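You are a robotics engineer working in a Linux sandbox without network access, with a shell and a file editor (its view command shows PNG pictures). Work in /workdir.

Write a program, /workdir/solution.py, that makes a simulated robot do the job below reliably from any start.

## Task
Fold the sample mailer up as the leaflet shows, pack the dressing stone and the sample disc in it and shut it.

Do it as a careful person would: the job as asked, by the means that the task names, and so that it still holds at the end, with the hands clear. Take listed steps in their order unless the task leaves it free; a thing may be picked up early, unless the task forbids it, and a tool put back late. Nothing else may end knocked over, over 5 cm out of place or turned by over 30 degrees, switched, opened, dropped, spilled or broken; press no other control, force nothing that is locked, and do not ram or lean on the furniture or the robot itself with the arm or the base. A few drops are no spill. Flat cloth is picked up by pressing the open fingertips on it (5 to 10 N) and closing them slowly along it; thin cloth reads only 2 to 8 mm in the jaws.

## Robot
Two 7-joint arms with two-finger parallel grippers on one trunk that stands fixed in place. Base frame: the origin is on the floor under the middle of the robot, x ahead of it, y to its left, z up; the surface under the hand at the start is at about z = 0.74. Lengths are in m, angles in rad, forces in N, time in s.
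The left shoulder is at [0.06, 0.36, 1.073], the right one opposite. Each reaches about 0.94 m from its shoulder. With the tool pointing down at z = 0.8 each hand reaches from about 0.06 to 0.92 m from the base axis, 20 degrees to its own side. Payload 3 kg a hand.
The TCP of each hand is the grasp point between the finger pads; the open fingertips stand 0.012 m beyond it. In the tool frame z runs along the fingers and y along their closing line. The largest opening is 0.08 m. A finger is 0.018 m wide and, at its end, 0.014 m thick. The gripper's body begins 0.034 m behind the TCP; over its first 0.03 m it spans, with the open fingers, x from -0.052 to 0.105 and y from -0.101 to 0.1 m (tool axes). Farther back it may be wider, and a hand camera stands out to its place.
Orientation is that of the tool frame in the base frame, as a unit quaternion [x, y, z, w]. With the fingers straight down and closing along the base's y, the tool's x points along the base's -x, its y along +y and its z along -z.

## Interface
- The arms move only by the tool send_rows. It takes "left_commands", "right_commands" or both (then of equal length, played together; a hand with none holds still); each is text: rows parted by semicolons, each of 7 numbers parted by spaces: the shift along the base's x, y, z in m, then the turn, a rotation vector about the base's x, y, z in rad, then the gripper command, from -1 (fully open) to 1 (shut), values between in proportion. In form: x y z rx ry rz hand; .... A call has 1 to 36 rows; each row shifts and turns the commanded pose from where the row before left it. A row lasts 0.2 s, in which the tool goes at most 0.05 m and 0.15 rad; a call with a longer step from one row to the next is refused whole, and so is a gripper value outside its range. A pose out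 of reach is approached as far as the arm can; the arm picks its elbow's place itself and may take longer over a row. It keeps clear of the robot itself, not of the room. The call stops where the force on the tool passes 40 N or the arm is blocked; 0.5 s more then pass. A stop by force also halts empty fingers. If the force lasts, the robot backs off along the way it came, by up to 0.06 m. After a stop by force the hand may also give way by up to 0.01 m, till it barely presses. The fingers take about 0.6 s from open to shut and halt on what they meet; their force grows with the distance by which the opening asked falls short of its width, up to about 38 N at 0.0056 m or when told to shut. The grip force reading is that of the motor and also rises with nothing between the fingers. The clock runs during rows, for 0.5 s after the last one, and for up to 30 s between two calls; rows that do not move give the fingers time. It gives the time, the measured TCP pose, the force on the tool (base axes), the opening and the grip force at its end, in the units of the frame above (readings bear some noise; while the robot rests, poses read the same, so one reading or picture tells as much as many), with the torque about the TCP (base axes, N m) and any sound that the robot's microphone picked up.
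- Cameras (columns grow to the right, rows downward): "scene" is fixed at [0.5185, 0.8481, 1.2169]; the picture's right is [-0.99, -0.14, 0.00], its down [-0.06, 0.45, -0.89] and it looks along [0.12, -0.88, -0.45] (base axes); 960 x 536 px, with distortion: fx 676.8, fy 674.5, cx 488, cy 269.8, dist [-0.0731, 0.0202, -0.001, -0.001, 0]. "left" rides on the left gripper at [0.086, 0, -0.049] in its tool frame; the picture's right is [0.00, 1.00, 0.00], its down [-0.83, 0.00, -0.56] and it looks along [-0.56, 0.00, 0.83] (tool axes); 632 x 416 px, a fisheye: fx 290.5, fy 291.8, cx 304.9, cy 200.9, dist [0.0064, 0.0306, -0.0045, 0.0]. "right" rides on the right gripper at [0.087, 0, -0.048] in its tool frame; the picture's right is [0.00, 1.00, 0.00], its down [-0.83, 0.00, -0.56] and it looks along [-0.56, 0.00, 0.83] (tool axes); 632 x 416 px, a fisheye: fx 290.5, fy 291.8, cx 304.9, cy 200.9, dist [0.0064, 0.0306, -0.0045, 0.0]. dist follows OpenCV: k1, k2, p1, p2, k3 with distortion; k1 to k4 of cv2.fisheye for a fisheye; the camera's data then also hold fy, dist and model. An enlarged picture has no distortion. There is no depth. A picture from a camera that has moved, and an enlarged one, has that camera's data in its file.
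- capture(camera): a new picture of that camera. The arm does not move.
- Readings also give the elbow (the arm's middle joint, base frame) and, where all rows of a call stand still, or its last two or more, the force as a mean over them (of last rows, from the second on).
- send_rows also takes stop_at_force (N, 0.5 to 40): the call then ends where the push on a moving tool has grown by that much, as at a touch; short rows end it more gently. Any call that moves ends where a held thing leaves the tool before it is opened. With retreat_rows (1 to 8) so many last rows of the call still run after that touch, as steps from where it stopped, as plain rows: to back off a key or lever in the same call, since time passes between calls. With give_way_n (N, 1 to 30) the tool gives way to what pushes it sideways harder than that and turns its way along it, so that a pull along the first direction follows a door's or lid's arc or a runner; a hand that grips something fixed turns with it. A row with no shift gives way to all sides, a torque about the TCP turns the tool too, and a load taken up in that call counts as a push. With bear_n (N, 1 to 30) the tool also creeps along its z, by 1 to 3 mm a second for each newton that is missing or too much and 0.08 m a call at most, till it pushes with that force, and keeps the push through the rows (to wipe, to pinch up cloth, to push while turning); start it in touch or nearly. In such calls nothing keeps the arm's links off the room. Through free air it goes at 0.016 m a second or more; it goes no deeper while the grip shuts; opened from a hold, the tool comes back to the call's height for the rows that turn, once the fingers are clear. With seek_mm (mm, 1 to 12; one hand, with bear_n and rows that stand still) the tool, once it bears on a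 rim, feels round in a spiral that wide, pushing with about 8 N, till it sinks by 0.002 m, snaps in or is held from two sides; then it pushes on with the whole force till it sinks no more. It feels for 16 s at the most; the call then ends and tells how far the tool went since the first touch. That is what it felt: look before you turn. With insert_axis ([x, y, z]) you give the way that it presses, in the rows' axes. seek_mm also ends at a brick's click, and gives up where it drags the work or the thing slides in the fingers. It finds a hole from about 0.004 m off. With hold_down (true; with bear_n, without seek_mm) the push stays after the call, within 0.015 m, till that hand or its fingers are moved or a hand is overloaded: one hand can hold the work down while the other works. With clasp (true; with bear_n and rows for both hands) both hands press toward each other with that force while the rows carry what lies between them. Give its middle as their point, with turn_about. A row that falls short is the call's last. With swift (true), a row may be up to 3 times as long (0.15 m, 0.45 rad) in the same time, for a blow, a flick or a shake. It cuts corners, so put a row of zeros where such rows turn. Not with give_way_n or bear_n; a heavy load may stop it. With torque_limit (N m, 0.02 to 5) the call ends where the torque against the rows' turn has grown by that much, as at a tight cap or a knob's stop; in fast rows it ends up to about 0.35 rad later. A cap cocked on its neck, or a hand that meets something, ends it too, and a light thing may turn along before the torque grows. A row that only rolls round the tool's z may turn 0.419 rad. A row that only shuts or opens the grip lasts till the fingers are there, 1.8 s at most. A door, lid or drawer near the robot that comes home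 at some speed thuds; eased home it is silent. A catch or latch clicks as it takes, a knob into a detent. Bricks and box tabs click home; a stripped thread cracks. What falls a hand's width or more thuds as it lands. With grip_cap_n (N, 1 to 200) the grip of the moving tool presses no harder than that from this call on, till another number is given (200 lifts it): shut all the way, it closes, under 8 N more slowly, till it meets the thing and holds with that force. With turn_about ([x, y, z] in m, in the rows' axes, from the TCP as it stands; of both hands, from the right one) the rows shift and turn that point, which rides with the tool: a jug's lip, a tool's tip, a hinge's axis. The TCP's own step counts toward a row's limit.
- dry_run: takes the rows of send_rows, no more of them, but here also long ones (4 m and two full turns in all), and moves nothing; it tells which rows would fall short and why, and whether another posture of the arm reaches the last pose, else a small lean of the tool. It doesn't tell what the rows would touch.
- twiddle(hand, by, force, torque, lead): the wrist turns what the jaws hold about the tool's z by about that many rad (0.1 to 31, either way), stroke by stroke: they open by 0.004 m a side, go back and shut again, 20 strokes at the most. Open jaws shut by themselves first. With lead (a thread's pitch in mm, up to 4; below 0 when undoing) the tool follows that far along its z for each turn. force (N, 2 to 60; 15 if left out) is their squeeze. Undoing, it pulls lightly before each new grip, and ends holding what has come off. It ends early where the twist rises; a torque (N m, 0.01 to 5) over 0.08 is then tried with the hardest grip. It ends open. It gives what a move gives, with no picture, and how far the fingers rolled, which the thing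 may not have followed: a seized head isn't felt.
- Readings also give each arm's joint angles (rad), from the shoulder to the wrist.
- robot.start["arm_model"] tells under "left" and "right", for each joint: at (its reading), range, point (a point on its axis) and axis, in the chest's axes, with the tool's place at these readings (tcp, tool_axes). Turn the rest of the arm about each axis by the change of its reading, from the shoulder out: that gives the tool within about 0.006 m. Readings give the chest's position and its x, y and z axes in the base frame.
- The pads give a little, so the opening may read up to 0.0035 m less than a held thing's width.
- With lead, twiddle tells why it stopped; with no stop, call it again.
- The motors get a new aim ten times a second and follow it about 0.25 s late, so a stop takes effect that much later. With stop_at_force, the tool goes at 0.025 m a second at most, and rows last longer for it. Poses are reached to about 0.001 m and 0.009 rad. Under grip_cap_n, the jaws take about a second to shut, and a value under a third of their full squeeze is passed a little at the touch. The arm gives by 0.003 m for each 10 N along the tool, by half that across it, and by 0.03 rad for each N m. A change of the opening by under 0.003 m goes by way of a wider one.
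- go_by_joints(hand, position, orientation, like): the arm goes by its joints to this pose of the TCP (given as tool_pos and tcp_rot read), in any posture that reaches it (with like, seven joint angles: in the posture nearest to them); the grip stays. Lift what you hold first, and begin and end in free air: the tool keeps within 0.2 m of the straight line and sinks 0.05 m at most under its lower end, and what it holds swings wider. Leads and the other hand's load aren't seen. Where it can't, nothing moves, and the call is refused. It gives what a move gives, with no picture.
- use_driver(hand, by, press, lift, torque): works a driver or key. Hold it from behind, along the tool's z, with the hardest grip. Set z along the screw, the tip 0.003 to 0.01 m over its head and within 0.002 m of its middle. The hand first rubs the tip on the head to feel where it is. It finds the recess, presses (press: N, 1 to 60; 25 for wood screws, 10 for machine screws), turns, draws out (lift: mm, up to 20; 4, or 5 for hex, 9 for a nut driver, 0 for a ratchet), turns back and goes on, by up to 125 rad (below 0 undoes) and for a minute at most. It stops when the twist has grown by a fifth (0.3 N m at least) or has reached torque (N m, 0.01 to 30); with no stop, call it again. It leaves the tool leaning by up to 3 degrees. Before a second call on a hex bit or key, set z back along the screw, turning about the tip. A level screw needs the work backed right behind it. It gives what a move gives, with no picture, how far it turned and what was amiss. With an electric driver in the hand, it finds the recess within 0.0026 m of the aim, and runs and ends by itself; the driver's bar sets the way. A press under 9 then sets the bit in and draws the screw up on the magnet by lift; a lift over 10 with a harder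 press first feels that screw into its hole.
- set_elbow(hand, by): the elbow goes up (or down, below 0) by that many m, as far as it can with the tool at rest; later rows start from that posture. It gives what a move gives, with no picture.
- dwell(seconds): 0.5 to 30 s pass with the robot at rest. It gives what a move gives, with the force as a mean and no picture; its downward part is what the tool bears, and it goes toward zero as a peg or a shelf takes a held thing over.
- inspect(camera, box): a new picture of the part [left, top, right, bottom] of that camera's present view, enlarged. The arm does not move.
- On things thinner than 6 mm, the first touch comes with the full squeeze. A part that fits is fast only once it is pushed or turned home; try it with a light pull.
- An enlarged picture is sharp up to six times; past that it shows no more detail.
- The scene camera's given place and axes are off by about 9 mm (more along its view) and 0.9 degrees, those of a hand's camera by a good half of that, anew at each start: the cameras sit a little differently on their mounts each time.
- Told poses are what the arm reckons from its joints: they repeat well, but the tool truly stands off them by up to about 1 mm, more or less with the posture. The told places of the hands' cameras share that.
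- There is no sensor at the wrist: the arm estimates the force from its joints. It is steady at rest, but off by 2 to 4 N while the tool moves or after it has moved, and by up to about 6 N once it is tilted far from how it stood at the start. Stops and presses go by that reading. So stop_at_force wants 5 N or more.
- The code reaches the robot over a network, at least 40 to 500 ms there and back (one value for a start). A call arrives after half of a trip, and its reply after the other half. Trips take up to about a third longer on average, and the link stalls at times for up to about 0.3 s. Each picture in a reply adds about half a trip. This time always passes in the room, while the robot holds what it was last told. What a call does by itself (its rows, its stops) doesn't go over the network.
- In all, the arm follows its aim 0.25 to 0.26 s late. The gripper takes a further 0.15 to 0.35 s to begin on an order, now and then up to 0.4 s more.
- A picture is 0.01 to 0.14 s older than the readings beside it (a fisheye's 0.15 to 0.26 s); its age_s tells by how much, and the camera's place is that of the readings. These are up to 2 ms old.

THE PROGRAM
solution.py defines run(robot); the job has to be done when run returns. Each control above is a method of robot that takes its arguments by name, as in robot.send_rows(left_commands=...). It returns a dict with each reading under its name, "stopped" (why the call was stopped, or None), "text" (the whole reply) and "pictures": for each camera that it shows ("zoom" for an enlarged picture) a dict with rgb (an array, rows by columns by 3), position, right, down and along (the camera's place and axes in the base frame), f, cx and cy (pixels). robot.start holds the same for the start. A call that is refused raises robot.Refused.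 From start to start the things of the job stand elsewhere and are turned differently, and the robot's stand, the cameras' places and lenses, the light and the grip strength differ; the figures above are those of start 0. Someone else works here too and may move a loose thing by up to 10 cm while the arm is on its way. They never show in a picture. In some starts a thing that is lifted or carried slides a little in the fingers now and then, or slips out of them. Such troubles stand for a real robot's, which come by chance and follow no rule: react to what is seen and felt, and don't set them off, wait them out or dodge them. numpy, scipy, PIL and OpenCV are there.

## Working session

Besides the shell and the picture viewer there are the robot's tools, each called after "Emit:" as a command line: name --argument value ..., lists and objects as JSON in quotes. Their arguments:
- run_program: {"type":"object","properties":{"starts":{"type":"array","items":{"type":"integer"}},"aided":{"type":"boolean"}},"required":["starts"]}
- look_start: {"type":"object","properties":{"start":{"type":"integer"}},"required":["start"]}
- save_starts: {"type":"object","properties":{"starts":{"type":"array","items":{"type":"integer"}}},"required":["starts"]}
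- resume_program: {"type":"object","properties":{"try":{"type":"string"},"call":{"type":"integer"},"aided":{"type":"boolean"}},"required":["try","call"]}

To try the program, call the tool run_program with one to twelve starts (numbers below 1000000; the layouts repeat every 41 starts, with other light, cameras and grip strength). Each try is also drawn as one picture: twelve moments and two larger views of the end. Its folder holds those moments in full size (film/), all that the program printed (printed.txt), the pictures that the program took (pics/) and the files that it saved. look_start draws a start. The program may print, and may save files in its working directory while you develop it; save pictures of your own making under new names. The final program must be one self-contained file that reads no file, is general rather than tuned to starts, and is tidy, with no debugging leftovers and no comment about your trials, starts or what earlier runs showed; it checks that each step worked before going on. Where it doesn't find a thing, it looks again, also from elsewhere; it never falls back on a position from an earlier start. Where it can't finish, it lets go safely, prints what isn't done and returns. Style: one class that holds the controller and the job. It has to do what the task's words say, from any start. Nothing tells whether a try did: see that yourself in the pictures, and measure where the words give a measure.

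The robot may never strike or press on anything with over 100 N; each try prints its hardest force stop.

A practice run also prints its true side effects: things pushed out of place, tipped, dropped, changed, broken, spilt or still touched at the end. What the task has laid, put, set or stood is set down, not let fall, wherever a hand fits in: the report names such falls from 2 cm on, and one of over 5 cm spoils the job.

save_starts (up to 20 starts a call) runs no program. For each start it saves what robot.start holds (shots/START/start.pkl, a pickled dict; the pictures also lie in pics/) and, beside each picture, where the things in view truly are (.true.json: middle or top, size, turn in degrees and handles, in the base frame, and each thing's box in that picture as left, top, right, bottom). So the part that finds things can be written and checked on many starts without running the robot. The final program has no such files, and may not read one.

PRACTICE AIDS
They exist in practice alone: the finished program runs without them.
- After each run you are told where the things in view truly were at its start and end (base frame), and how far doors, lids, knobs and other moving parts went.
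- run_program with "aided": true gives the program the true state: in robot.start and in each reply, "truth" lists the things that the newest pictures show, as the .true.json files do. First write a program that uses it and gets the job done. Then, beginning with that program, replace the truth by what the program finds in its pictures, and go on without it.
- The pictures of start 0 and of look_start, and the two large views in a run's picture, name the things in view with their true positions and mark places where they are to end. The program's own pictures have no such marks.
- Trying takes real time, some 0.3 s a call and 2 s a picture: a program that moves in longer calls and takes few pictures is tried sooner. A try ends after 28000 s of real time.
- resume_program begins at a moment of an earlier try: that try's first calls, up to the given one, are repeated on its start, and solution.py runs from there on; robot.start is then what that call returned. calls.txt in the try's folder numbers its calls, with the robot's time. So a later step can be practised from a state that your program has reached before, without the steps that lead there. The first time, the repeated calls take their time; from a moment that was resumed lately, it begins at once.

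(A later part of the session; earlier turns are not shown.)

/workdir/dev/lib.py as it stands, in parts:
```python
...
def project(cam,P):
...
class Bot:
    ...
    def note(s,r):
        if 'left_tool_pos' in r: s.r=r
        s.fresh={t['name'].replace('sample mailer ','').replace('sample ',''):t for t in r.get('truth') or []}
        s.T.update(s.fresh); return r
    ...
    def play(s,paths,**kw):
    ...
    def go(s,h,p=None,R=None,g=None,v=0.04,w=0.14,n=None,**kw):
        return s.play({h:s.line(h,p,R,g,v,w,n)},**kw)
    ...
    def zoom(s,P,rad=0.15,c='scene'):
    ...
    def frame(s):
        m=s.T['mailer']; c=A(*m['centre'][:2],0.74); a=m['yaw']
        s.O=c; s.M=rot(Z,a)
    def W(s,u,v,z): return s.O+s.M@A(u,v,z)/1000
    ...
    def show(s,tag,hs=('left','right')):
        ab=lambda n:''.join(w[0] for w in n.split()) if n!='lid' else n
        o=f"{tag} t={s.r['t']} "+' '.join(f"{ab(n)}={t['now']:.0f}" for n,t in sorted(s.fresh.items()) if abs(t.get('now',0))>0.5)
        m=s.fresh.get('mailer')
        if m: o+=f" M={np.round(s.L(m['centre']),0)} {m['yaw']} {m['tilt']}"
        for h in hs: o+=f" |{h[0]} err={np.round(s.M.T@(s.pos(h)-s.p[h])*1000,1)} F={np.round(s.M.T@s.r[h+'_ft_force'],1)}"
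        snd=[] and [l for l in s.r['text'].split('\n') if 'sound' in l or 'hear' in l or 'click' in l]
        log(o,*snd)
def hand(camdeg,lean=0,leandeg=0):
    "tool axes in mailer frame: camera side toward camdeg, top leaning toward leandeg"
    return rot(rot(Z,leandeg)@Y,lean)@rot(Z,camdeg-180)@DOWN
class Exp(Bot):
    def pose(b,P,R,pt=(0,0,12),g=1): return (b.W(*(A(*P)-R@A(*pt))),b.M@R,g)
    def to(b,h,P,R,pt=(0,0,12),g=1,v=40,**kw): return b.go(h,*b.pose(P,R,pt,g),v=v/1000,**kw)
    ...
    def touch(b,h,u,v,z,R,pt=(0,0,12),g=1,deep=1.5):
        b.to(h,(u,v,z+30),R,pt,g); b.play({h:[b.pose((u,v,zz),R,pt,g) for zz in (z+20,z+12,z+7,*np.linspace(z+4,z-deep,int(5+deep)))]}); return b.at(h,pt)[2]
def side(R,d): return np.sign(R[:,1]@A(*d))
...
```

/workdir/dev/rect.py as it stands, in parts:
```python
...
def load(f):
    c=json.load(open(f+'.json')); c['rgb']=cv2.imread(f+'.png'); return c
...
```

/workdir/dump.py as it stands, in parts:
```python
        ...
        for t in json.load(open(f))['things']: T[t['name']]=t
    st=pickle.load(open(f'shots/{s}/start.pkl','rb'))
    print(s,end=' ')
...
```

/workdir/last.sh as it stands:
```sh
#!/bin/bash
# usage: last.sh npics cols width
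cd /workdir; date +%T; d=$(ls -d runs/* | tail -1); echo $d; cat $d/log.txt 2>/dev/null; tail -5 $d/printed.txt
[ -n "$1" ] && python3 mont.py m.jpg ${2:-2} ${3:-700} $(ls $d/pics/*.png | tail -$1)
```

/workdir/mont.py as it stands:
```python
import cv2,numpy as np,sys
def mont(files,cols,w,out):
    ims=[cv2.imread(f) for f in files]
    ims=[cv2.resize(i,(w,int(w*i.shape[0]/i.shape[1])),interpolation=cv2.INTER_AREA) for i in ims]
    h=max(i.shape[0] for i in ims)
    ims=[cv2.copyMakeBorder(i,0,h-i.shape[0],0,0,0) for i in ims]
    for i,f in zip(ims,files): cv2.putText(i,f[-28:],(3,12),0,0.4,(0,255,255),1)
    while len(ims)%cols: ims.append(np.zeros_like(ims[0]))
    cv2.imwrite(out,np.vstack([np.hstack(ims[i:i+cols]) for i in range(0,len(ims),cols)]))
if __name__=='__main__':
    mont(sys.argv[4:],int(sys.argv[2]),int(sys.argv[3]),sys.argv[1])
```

View /workdir/m.jpg

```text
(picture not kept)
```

```bash
cd /workdir; sed -n 9,16p runs/016_start39/calls.txt
cat > dev/e5.py <<'E'
def run(robot):
    b=Exp(robot); b.frame(); b.show('s'); b.g['left']=1
    RL=hand(90,28,90); RR=hand(180,1.5,90); pt=(0,side(RR,Y)*53.5,12); U=-25
    b.to('left',(U,15,25),RL,(7,0,12),v=5); b.frame()
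    b.touch('left',U,100,3,RL,(7,0,12),deep=5); b.show('hold'); b.frame()
    def arc(a,r=53): return b.pose((U,-54-r*np.cos(a*D)-1.5*np.sin(a*D),1.5+r*np.sin(a*D)),RR,pt,-1)
    H=('right',)
    b.go('right',*arc(36,66),v=0.01); b.go('right',*arc(36,56),v=0.002)
    b.play({'right':[arc(a,56-(a-36)/9) for a in range(39,91,3)]}); b.show('a90',H)
    a0=90
    for a1,t in((110,0),(110,0),(110,20),(135,0),(155,0),(175,0)):
        b.play({'right':[arc(a,50) for a in np.linspace(a0,a1,int((a1-a0)/5))]}); b.show('a%d'%a1,H)
        if t: b.note(robot.dwell(seconds=t)); b.show('dw',H)
        if a1>170: b.zoom(b.W(0,-50,50),0.25)
        a0=a1*0.5-12
        b.play({'right':[arc(a,50+max(0,90-a)/4.5) for a in np.linspace(a1,a0,12)]}); b.show('rel',H)
        b.play({'right':[arc(a,56-(a-36)/9) for a in np.linspace(a0,90,12)]}); a0=90
    b.play({'right':[arc(a,50+max(0,90-a)/4.5) for a in np.linspace(90,55,5)]})
    b.note(robot.dwell(seconds=20)); b.show('dw',H)
E
cat dev/lib.py dev/e5.py > solution.py
```

```text
9 23.1 s send_rows
10 26.8 s send_rows
11 27.0 s inspect
12 28.8 s send_rows
13 31.5 s send_rows
14 33.2 s send_rows
15 35.1 s send_rows
16 36.3 s send_rows
```

Emit:
resume_program --try "016_start39" --call 13 --aided true

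```text
start 39: the program crashed; ended at 113 s after 27 calls; force stops 2, the hardest at 47 N; side effects: sample box front is still touched; sample box back is still touched; picture: runs/017_start39/film.png
truly, at the start (base frame, m): sample mailer middle [0.59, -0.091, 0.741], turned -4.0 degrees; dressing stone middle [0.665, -0.387, 0.748], turned -81.0 degrees; sample mailer inside top [0.59, -0.087, 0.743], turned -4.0 degrees; sample disc middle [0.473, 0.306, 0.748], turned 31.0 degrees; sample mailer tuck flap middle [0.607, 0.155, 0.741], turned to -0.0 degrees (shut 90.0, open 0.0); sample mailer left lid wing middle [0.498, 0.084, 0.741], turned to 0.0 degrees (shut 90.0, open 0.0); sample mailer lid middle [0.602, 0.076, 0.741], turned to -0.0 degrees (shut 90.0, open 0.0); sample mailer left front ear middle [0.471, -0.166, 0.741], turned to -0.0 degrees (shut 90.0, open 0.0); sample mailer front wall middle [0.584, -0.175, 0.741], turned to 0.0 degrees (shut 90.0, open 0.0); sample mailer left back ear middle [0.482, 0.0, 0.741], turned to 0.0 degrees (shut 90.0, open 0.0); sample mailer back wall middle [0.596, -0.006, 0.741], turned to -0.0 degrees (shut 90.0, open 0.0); sample mailer right lid wing middle [0.706, 0.069, 0.741], turned to 0.0 degrees (shut 90.0, open 0.0); sample mailer right front ear middle [0.698, -0.182, 0.741], turned to -0.0 degrees (shut 90.0, open 0.0); sample mailer left outer wall middle [0.466, -0.082, 0.741], turned to -0.0 degrees (shut 90.0, open 0.0); sample mailer left wall top middle [0.433, -0.08, 0.741], turned to -0.0 degrees (shut 90.0, open 0.0); sample mailer left inner wall middle [0.399, -0.077, 0.741], turned to -0.0 degrees (shut 90.0, open 0.0)
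truly, at the end (base frame, m): sample mailer middle [0.598, -0.079, 0.741], turned -3.0 degrees; dressing stone middle [0.665, -0.387, 0.748], turned -81.0 degrees; sample mailer inside top [0.598, -0.075, 0.743], turned -3.0 degrees; sample disc middle [0.473, 0.306, 0.748], turned 31.0 degrees; sample mailer back wall middle [0.602, 0.005, 0.741], turned to -0.0 degrees (shut 90.0, open 0.0); sample mailer front wall middle [0.596, -0.108, 0.759], turned to 145.5 degrees (shut 90.0, open 0.0); sample mailer lid middle [0.607, 0.088, 0.741], turned to 0.0 degrees (shut 90.0, open 0.0); sample mailer left back ear middle [0.489, 0.01, 0.742], turned to 0.3 degrees (shut 90.0, open 0.0); sample mailer left front ear middle [0.483, -0.107, 0.765], turned to -20.2 degrees (shut 90.0, open 0.0); sample mailer left lid wing middle [0.503, 0.094, 0.742], turned to 0.3 degrees (shut 90.0, open 0.0); sample mailer left outer wall middle [0.474, -0.072, 0.742], turned to 0.1 degrees (shut 90.0, open 0.0); sample mailer right back ear middle [0.716, -0.003, 0.742], turned to 0.4 degrees (shut 90.0, open 0.0); sample mailer right front ear middle [0.708, -0.12, 0.765], turned to -20.2 degrees (shut 90.0, open 0.0); sample mailer left wall top middle [0.44, -0.07, 0.742], turned to -0.0 degrees (shut 90.0, open 0.0); sample mailer right lid wing middle [0.711, 0.082, 0.742], turned to 0.3 degrees (shut 90.0, open 0.0); sample mailer tuck flap middle [0.612, 0.167, 0.742], turned to -0.0 degrees (shut 90.0, open 0.0)
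truly, parts that move: sample mailer tuck flap turns from 90 (shut) to 0 (open) degrees: -0 at the start, -0 to -0 on the way, -0 at the end; sample mailer left lid wing turns from 90 (shut) to 0 (open) degrees: 0 at the start, 0 to 0.3 on the way, 0.3 at the end; sample mailer lid turns from 90 (shut) to 0 (open) degrees: -0 at the start, -0 to 0.1 on the way, 0 at the end; sample mailer left front ear turns from 90 (shut) to 0 (open) degrees: -0 at the start, -20.2 to -0 on the way, -20.2 at the end; sample mailer front wall turns from 90 (shut) to 0 (open) degrees: 0 at the start, 0 to 145.5 on the way, 145.5 at the end; sample mailer left back ear turns from 90 (shut) to 0 (open) degrees: 0 at the start, 0 to 0.3 on the way, 0.3 at the end; sample mailer back wall turns from 90 (shut) to 0 (open) degrees: -0 at the start, -0 to 0.2 on the way, -0 at the end; sample mailer right lid wing turns from 90 (shut) to 0 (open) degrees: 0 at the start, 0 to 0.3 on the way, 0.3 at the end
Traceback (most recent call last):
  File "solution.py", line 120, in run
    b.play({'right':[arc(a,56-(a-36)/9) for a in np.linspace(a0,90,12)]}); a0=90
    ~~~~~~^^^^^^^^^^^^^^^^^^^^^^^^^^^^^^^^^^^^^^^^^^^^^^^^^^^^^^^^^^^^^^^
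  File "solution.py", line 57, in play
    r=s.note(s.robot.send_rows(**arg,**kw))
             ~~~~~~~~~~~~~~~~~^^^^^^^^^^^^
Refused: row 1 steps farther than a row can; nothing moved
```

```bash
/workdir/last.sh 1 1
```

```text
15:08:41
runs/017_start39
s t=31.5 fw=42 M=[0. 0. 1.] -4.0 0 |l err=[0. 0. 0.] F=[-1.2  4.6 13.1] |r err=[0. 0. 0.] F=[ 1.2 -0.1 -1.9]
hold t=37.9 fw=42 M=[0. 0. 2.] -4.0 0 |l err=[-1.7 -0.6  5.7] F=[-7.9  3.7 25.8] |r err=[-0.3  0.2  0.2] F=[ 0.5 -0.4 -0.1]
a90 t=45.0 fw=89 M=[0. 0. 1.] -4.0 0 |r err=[-0.2 -1.1  1.9] F=[ 1.5 -2.9  2.6]
a110 t=46.5 fw=108 M=[0. 0. 1.] -4.0 0 |r err=[-0.1 -1.1  2. ] F=[ 1.5 -4.1  2. ]
rel t=49.6 fw=54 M=[0. 0. 2.] -4.0 0 |r err=[-0.7 -0.   0.7] F=[ 0.5 -2.1  0.1]
a110 t=54.3 fw=108 M=[0. 0. 1.] -4.0 0 |r err=[-0.1 -1.   1.2] F=[ 1.8 -4.6  2.9]
rel t=57.4 fw=57 M=[0. 0. 2.] -4.0 0 |r err=[-0.5 -0.6  0.4] F=[ 1.7 -0.4 -0.7]
a110 t=62.0 fw=108 M=[1. 0. 1.] -4.0 0 |r err=[-0.2 -0.9  1.1] F=[ 1.1 -2.8  0.3]
dw t=82.7 fw=109 M=[1. 0. 1.] -4.0 0 |r err=[-0.1 -1.   1. ] F=[ 1.9 -2.8 -0.5]
rel t=85.8 fw=64 M=[1. 0. 2.] -4.0 0 |r err=[-0.2 -0.4  0.8] F=[ 0.3 -0.5 -0.9]
a135 t=91.4 fw=134 M=[1. 0. 1.] -4.0 0 |r err=[-0.1 -0.   1.6] F=[ 2.4 -2.7  1.3]
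rel t=94.6 fw=71 M=[1. 0. 2.] -4.0 0 |r err=[0.1 0.1 0.3] F=[-0.5 -1.8 -0.3]
a155 t=101.0 fw=142 lfe=-8 rfe=-8 M=[1. 0. 1.] -4.0 0 |r err=[ 0.4 -4.2  7.5] F=[ -5.5 -13.2  17.5]
rel t=104.1 fw=78 lfe=-1 rfe=-1 M=[1. 0. 2.] -4.0 0 |r err=[-0.2  0.1  0.3] F=[ 1.4 -1.6  0.8]
STOPPED stopped in row 17 (right hand): the force on the tool passed its limit at 43 N (
a175 t=111.4 fw=144 lfe=-17 rfe=-17 M=[4. 7. 1.] -4.0 0 |r err=[0. 0. 0.] F=[ 1.1 -2.5  6.5]
STOPPED stopped in row 3 (right hand): the force on the tool passed its limit at 47 N (t
rel t=113.2 fw=145 lfe=-20 rfe=-20 M=[ 6. 10.  1.] -3.0 0 |r err=[0. 0. 0.] F=[ 1.  -4.   7.1]
    return self._answer()
           ~~~~~~~~~~~~^^
Refused: row 1 steps farther than a row can; nothing moved
```

```bash
cd /workdir
cat > dev/top.py <<'E'
import sys; sys.path.insert(0,'dev')
from lib import *
ims=[]
k=160
y,x=np.meshgrid(np.arange(1,-1,-1/k),np.arange(1.25,0.15,-1/k)); P=np.stack([x,y,0*x+0.74],-1)
for s in range(41):
    st=pickle.load(open(f'shots/{s}/start.pkl','rb')); out=np.zeros(P.shape,'u1'); best=np.full(x.shape,-999.)
    for n in('scene','left','right'):
        c=st['pictures'][n]; im=cv2.remap(c['rgb'][...,::-1].copy(),project(c,P).astype('f4'),None,cv2.INTER_LINEAR)
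        f=im.astype(float); sc=np.abs(f[...,0]-f[...,2])/(f.sum(2)+30)-(f.sum(2)==0)
        out[sc>best]=im[sc>best]; best=np.maximum(best,sc)
    for xx in(0.4,0.6,0.8,1.0): out[int((1.25-xx)*k),::4]=(0,255,0)
    for yy in(-.5,0,.5): out[::4,int((1-yy)*k)]=(0,255,0)
    cv2.putText(out,str(s),(3,14),0,0.5,(0,255,255)); ims.append(out)
ims.append(0*ims[0])
cv2.imwrite('m.jpg',np.vstack([np.hstack(ims[i:i+6]) for i in range(0,42,6)]))
E
python3 dev/top.py; grep -ho '"name": "[a-z ]*leaflet[^}]*' shots/*/pics/*.true.json | cut -c1-130 | sort -u
```

```text
"name": "leaflet", "centre": [0.882, -0.1, 0.873], "size": [0.42, 0.193, 0.265], "yaw": -94.0, "tilt": 0, "foot_top_z": [0.74, 1.0
```

View /workdir/m.jpg

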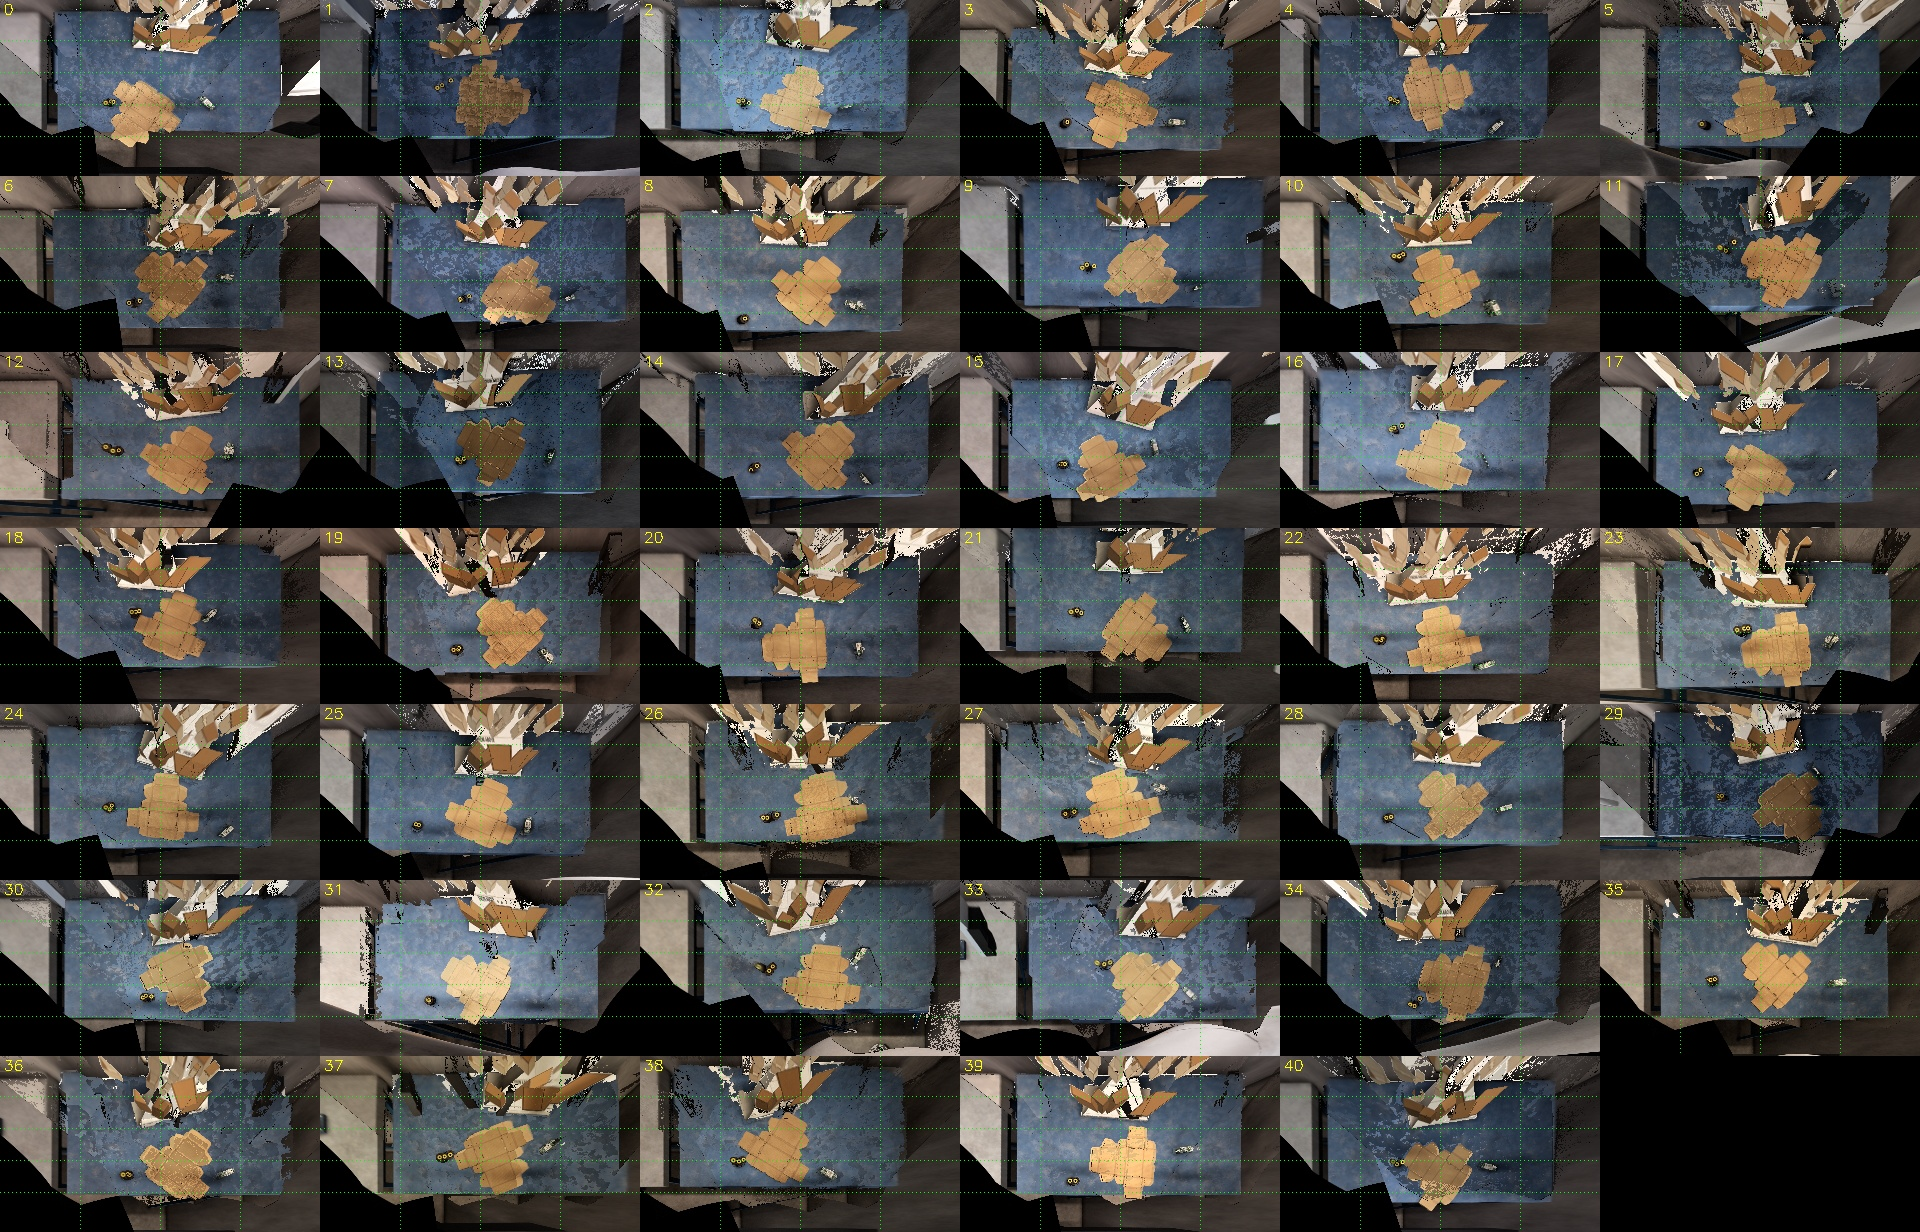

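```bash
cd /workdir; ls; cat dev/lib.py; cat dev/e4.py; cat last.sh
```

```text
dev
dump.py
geo.py
last.sh
m.jpg
m2.jpg
mont.py
pics
runs
shots
solution.py
start0
import numpy as np, cv2, json, time, pickle
from scipy.spatial.transform import Rotation as Rot, Slerp
np.set_printoptions(precision=4,suppress=True,linewidth=200)
D=np.pi/180
import builtins
def log(*a):
    with open('log.txt','a') as f: builtins.print(*a,file=f)
def A(*a): return np.array(a,float)
def unit(v): v=np.asarray(v,float); return v/np.linalg.norm(v)
def rot(axis,deg): return Rot.from_rotvec(unit(axis)*deg*D).as_matrix()
X,Y,Z=np.eye(3)
DOWN=np.diag([-1.,1,-1])
def project(cam,P):
    P=np.asarray(P,float)-np.asarray(cam['position'])
    x=P@np.asarray(cam['right']);y=P@np.asarray(cam['down']);z=P@np.asarray(cam['along'])
    k=cam.get('dist')
    if cam.get('model')=='fisheye':
        r=np.hypot(x,y)+1e-12; t=np.arctan2(r,z); t2=t*t
        s=t*(1+t2*(k[0]+t2*(k[1]+t2*(k[2]+t2*k[3]))))/r; a,b=x*s,y*s
    else:
        z=np.maximum(z,1e-6); a,b=x/z,y/z
        if k is not None:
            r2=a*a+b*b; s=1+r2*(k[0]+r2*(k[1]+r2*k[4]))
            a,b=a*s+2*k[2]*a*b+k[3]*(r2+2*a*a),b*s+k[2]*(r2+2*b*b)+2*k[3]*a*b
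    return np.stack([cam['f']*a+cam['cx'],cam.get('fy',cam['f'])*b+cam['cy']],-1)
class Bot:
    def __init__(s,robot):
        s.robot=robot; s.r=robot.start; s.T={}; s.note(s.r)
        s.p={};s.R={};s.g={}
        for h in('left','right'):
            s.sync(h); s.g[h]=float(np.clip(1-s.r[h+'_width']/0.04,-1,1))
    def note(s,r):
        if 'left_tool_pos' in r: s.r=r
        s.fresh={t['name'].replace('sample mailer ','').replace('sample ',''):t for t in r.get('truth') or []}
        s.T.update(s.fresh); return r
    def pos(s,h): return np.array(s.r[h+'_tool_pos'],float)
    def ori(s,h): return Rot.from_quat(s.r[h+'_tcp_rot']).as_matrix()
    def sync(s,h): s.p[h]=s.pos(h); s.R[h]=s.ori(h)
    def line(s,h,p=None,R=None,g=None,v=0.04,w=0.14,n=None):
        p0,R0=s.p[h],s.R[h]
        p=p0 if p is None else np.asarray(p,float); R=R0 if R is None else R; g=s.g[h] if g is None else g
        rv=Rot.from_matrix(R@R0.T).as_rotvec()
        n=n or max(1,int(np.ceil(max(np.linalg.norm(p-p0)/v,np.linalg.norm(rv)/w))))
        return [(p0+(p-p0)*i/n,Rot.from_rotvec(rv*i/n).as_matrix()@R0,g) for i in range(1,n+1)]
    def play(s,paths,**kw):
        n=max(len(v) for v in paths.values())
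        for i0 in range(0,n,36):
            arg={}
            for h,path in paths.items():
                rows=[]
                for i in range(i0,min(n,i0+36)):
                    p,R,g=path[min(i,len(path)-1)]
                    dp=np.round(p-s.p[h],4)
                    rows.append(' '.join('%.6f'%x for x in (*dp,*Rot.from_matrix(R@s.R[h].T).as_rotvec(),g)))
                    s.p[h],s.R[h],s.g[h]=s.p[h]+dp,R,g
                arg[h+'_commands']='; '.join(rows)
            r=s.note(s.robot.send_rows(**arg,**kw))
            if r['stopped']:
                log('STOPPED',r['stopped'][:80])
                for h in ('left','right'): s.sync(h)
                return r
            for h in paths:
                if np.linalg.norm(s.pos(h)-s.p[h])>0.012 or Rot.from_matrix(s.ori(h)@s.R[h].T).magnitude()>0.08:
                    log('SHORT',h,s.pos(h)-s.p[h],r[h+'_joint angles']); s.sync(h)
            ex=[l for l in r['text'].split('\n') if not l.startswith(('left_','right_','chest','t:','left joints','right joints','stops so'))]
            if ex: log('TEXT',ex)
        return r
    def go(s,h,p=None,R=None,g=None,v=0.04,w=0.14,n=None,**kw):
        return s.play({h:s.line(h,p,R,g,v,w,n)},**kw)
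    def cap(s,c): return s.note(s.robot.capture(camera=c))['pictures'][c]
    def zoom(s,P,rad=0.15,c='scene'):
        cam=s.robot.start['pictures'].get('scene') if s.robot.start.get('pictures') else None
        if cam is None:
            if not hasattr(s,'scam'): s.scam=s.cap('scene')
            cam=s.scam
        u=project(cam,P); k=cam['f']*rad/np.linalg.norm(np.asarray(P)-cam['position'])
        H,W=cam['rgb'].shape[:2]
        box=[int(max(0,u[0]-k)),int(max(0,u[1]-k*.56)),int(min(W,u[0]+k)),int(min(H,u[1]+k*.56))]
        return s.note(s.robot.inspect(camera='scene',box=box))['pictures']['zoom']
    def frame(s):
        m=s.T['mailer']; c=A(*m['centre'][:2],0.74); a=m['yaw']
        s.O=c; s.M=rot(Z,a)
    def W(s,u,v,z): return s.O+s.M@A(u,v,z)/1000
    def L(s,p): return s.M.T@(np.asarray(p)-s.O)*1000
    def show(s,tag,hs=('left','right')):
        ab=lambda n:''.join(w[0] for w in n.split()) if n!='lid' else n
        o=f"{tag} t={s.r['t']} "+' '.join(f"{ab(n)}={t['now']:.0f}" for n,t in sorted(s.fresh.items()) if abs(t.get('now',0))>0.5)
        m=s.fresh.get('mailer')
        if m: o+=f" M={np.round(s.L(m['centre']),0)} {m['yaw']} {m['tilt']}"
        for h in hs: o+=f" |{h[0]} err={np.round(s.M.T@(s.pos(h)-s.p[h])*1000,1)} F={np.round(s.M.T@s.r[h+'_ft_force'],1)}"
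        snd=[] and [l for l in s.r['text'].split('\n') if 'sound' in l or 'hear' in l or 'click' in l]
        log(o,*snd)
def hand(camdeg,lean=0,leandeg=0):
    "tool axes in mailer frame: camera side toward camdeg, top leaning toward leandeg"
    return rot(rot(Z,leandeg)@Y,lean)@rot(Z,camdeg-180)@DOWN
class Exp(Bot):
    def pose(b,P,R,pt=(0,0,12),g=1): return (b.W(*(A(*P)-R@A(*pt))),b.M@R,g)
    def to(b,h,P,R,pt=(0,0,12),g=1,v=40,**kw): return b.go(h,*b.pose(P,R,pt,g),v=v/1000,**kw)
    def at(b,h,pt=(0,0,12)): return b.L(b.pos(h)+b.ori(h)@A(*pt)/1000)
    def touch(b,h,u,v,z,R,pt=(0,0,12),g=1,deep=1.5):
        b.to(h,(u,v,z+30),R,pt,g); b.play({h:[b.pose((u,v,zz),R,pt,g) for zz in (z+20,z+12,z+7,*np.linspace(z+4,z-deep,int(5+deep)))]}); return b.at(h,pt)[2]
def side(R,d): return np.sign(R[:,1]@A(*d))
def gw(w): return 1-w/40
def run(robot):
    b=Exp(robot); b.frame()
    RL=hand(90,28,90); RR=hand(180,1.5,90); pt=(0,side(RR,Y)*53.5,12); U=-25
    b.play({'left':b.line('left',*b.pose((U,15,60),RL)),'right':b.line('right',*b.pose((U,-122,60),RR,pt,-1))})
    b.touch('left',U,15,3,RL,(7,0,12),deep=5); b.show('hold')
    z=b.touch('right',U,-120,0,RR,pt,-1); b.show('touch %.1f'%z)
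    z+=1.2
    b.to('right',(U,-120,z),RR,pt,-1,1); b.show('up')
    b.to('right',(U,-107,z),RR,pt,-1,1); b.show('pre')
    def arc(a,r=53): return b.pose((U,-54-r*np.cos(a*D)-1.5*np.sin(a*D),z+r*np.sin(a*D)),RR,pt,-1)
    for a0 in (0,30,60):
        b.play({'right':[arc(a) for a in range(a0+2,a0+31,2)]}); b.show('a%d'%(a0+30))
    b.zoom(b.W(0,-50,50),0.25)
    b.play({'right':[arc(a) for a in range(85,64,-5)]});b.to('right',(U,-125,45),RR,pt,-1,5); b.show('rel')
    a=b.T['front wall']['now']
    if a<20: return
    b.to('left',(U,100,150),RL); b.to('left',(U,300,200),RL); b.frame()
    def pin(a,g,r=43,d=0): return b.pose((U,-54-r*np.cos(a*D),1.5+r*np.sin(a*D)),rot(X,90-a-d)@hand(180),g=g)
    b.to('right',(U,-125,110),RR,pt,-1)
    a=max(a,55)
    b.go('right',*pin(a,gw(50),100)); b.go('right',*pin(a,gw(50)),v=0.01); b.go('right',g=1); b.show('pinch',('right',)); log(b.r['right_width'],b.r['right_grasp_force'])
    for a1 in (110,126):
        b.play({'right':[pin(x,1) for x in np.linspace(a,a1,14)]}); b.show('f%d'%a1,('right',)); log(b.r['right_width'],b.r['right_ft_torque'])
        if a1>120: b.zoom(b.W(0,-50,50),0.25)
        a=a1-30
        b.play({'right':[pin(x,gw(6+(a1-x)*1.5)) for x in np.linspace(a1,a,8)]}); b.note(robot.dwell(seconds=1)); b.show('rel',('right',))
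        if a1<120: b.go('right',g=1)
    b.go('right',*pin(a,gw(50),120)); b.note(robot.dwell(seconds=10)); b.show('dw',())
#!/bin/bash
# usage: last.sh npics cols width
cd /workdir; date +%T; d=$(ls -d runs/* | tail -1); echo $d; cat $d/log.txt 2>/dev/null; tail -5 $d/printed.txt
[ -n "$1" ] && python3 mont.py m.jpg ${2:-2} ${3:-700} $(ls $d/pics/*.png | tail -$1)
```

View /workdir/start0/pics/000_scene.png

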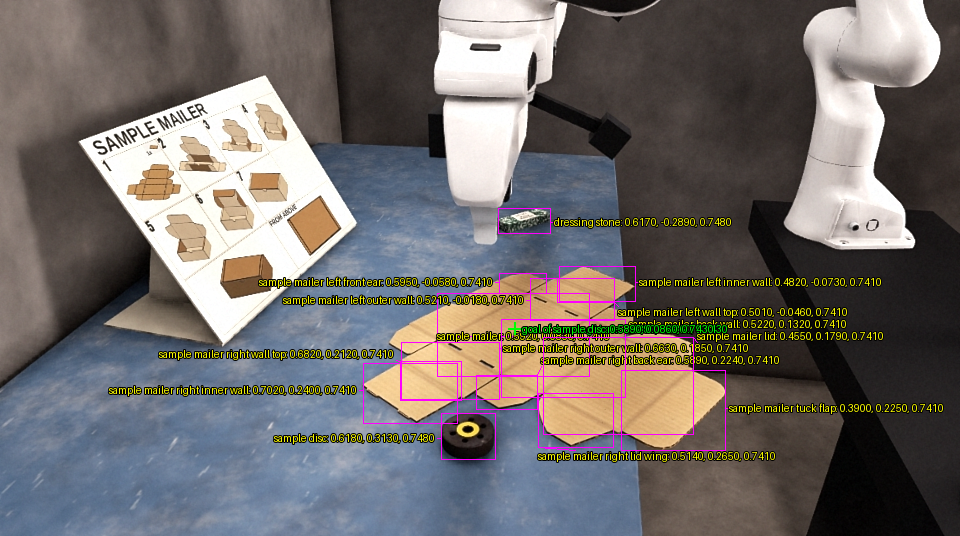

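```bash
cd /workdir; ls runs pics | head -60; cat dump.py; python3 -c "
import json
for t in json.load(open('shots/39/pics/000_scene.true.json')) if 0 else []: print(t)
"; ls shots/39 shots/39/*; cat dev/e5.py; cat runs/017*/log.txt; tail -40 runs/017*/printed.txt
```

```text
pics:

runs:
004_start19
005_start24
006_start24
007_start24
008_start24
009_start24
010_start24
011_start24
012_start24
013_start24
014_start24
015_start39
016_start39
017_start39
import json,glob,pickle
for s in range(46):
    T={}
    for f in glob.glob(f'shots/{s}/pics/*.true.json'):
        for t in json.load(open(f))['things']: T[t['name']]=t
    st=pickle.load(open(f'shots/{s}/start.pkl','rb'))
    print(s,end=' ')
    for n,t in T.items():
        if 'moves' not in t: print(n[-7:],t.get('centre',t.get('top')),t.get('size'),t.get('yaw'),end=' | ')
    print()
print(st.keys())
for k in st:
    if k!='pictures': print(k,st[k])
shots/39/start.pkl

shots/39:
pics
start.pkl

shots/39/pics:
000_left.json
000_left.png
000_left.true.json
000_right.json
000_right.png
000_right.true.json
000_scene.json
000_scene.png
000_scene.true.json
def run(robot):
    b=Exp(robot); b.frame(); b.show('s'); b.g['left']=1
    RL=hand(90,28,90); RR=hand(180,1.5,90); pt=(0,side(RR,Y)*53.5,12); U=-25
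    b.to('left',(U,15,25),RL,(7,0,12),v=5); b.frame()
    b.touch('left',U,100,3,RL,(7,0,12),deep=5); b.show('hold'); b.frame()
    def arc(a,r=53): return b.pose((U,-54-r*np.cos(a*D)-1.5*np.sin(a*D),1.5+r*np.sin(a*D)),RR,pt,-1)
    H=('right',)
    b.go('right',*arc(36,66),v=0.01); b.go('right',*arc(36,56),v=0.002)
    b.play({'right':[arc(a,56-(a-36)/9) for a in range(39,91,3)]}); b.show('a90',H)
    a0=90
    for a1,t in((110,0),(110,0),(110,20),(135,0),(155,0),(175,0)):
        b.play({'right':[arc(a,50) for a in np.linspace(a0,a1,int((a1-a0)/5))]}); b.show('a%d'%a1,H)
        if t: b.note(robot.dwell(seconds=t)); b.show('dw',H)
        if a1>170: b.zoom(b.W(0,-50,50),0.25)
        a0=a1*0.5-12
        b.play({'right':[arc(a,50+max(0,90-a)/4.5) for a in np.linspace(a1,a0,12)]}); b.show('rel',H)
        b.play({'right':[arc(a,56-(a-36)/9) for a in np.linspace(a0,90,12)]}); a0=90
    b.play({'right':[arc(a,50+max(0,90-a)/4.5) for a in np.linspace(90,55,5)]})
    b.note(robot.dwell(seconds=20)); b.show('dw',H)
s t=31.5 fw=42 M=[0. 0. 1.] -4.0 0 |l err=[0. 0. 0.] F=[-1.2  4.6 13.1] |r err=[0. 0. 0.] F=[ 1.2 -0.1 -1.9]
hold t=37.9 fw=42 M=[0. 0. 2.] -4.0 0 |l err=[-1.7 -0.6  5.7] F=[-7.9  3.7 25.8] |r err=[-0.3  0.2  0.2] F=[ 0.5 -0.4 -0.1]
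a90 t=45.0 fw=89 M=[0. 0. 1.] -4.0 0 |r err=[-0.2 -1.1  1.9] F=[ 1.5 -2.9  2.6]
a110 t=46.5 fw=108 M=[0. 0. 1.] -4.0 0 |r err=[-0.1 -1.1  2. ] F=[ 1.5 -4.1  2. ]
rel t=49.6 fw=54 M=[0. 0. 2.] -4.0 0 |r err=[-0.7 -0.   0.7] F=[ 0.5 -2.1  0.1]
a110 t=54.3 fw=108 M=[0. 0. 1.] -4.0 0 |r err=[-0.1 -1.   1.2] F=[ 1.8 -4.6  2.9]
rel t=57.4 fw=57 M=[0. 0. 2.] -4.0 0 |r err=[-0.5 -0.6  0.4] F=[ 1.7 -0.4 -0.7]
a110 t=62.0 fw=108 M=[1. 0. 1.] -4.0 0 |r err=[-0.2 -0.9  1.1] F=[ 1.1 -2.8  0.3]
dw t=82.7 fw=109 M=[1. 0. 1.] -4.0 0 |r err=[-0.1 -1.   1. ] F=[ 1.9 -2.8 -0.5]
rel t=85.8 fw=64 M=[1. 0. 2.] -4.0 0 |r err=[-0.2 -0.4  0.8] F=[ 0.3 -0.5 -0.9]
a135 t=91.4 fw=134 M=[1. 0. 1.] -4.0 0 |r err=[-0.1 -0.   1.6] F=[ 2.4 -2.7  1.3]
rel t=94.6 fw=71 M=[1. 0. 2.] -4.0 0 |r err=[0.1 0.1 0.3] F=[-0.5 -1.8 -0.3]
a155 t=101.0 fw=142 lfe=-8 rfe=-8 M=[1. 0. 1.] -4.0 0 |r err=[ 0.4 -4.2  7.5] F=[ -5.5 -13.2  17.5]
rel t=104.1 fw=78 lfe=-1 rfe=-1 M=[1. 0. 2.] -4.0 0 |r err=[-0.2  0.1  0.3] F=[ 1.4 -1.6  0.8]
STOPPED stopped in row 17 (right hand): the force on the tool passed its limit at 43 N (
a175 t=111.4 fw=144 lfe=-17 rfe=-17 M=[4. 7. 1.] -4.0 0 |r err=[0. 0. 0.] F=[ 1.1 -2.5  6.5]
STOPPED stopped in row 3 (right hand): the force on the tool passed its limit at 47 N (t
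rel t=113.2 fw=145 lfe=-20 rfe=-20 M=[ 6. 10.  1.] -3.0 0 |r err=[0. 0. 0.] F=[ 1.  -4.   7.1]
Traceback (most recent call last):
  File "solution.py", line 120, in run
    b.play({'right':[arc(a,56-(a-36)/9) for a in np.linspace(a0,90,12)]}); a0=90
    ~~~~~~^^^^^^^^^^^^^^^^^^^^^^^^^^^^^^^^^^^^^^^^^^^^^^^^^^^^^^^^^^^^^^^
  File "solution.py", line 57, in play
    r=s.note(s.robot.send_rows(**arg,**kw))
             ~~~~~~~~~~~~~~~~~^^^^^^^^^^^^
Refused: row 1 steps farther than a row can; nothing moved
```

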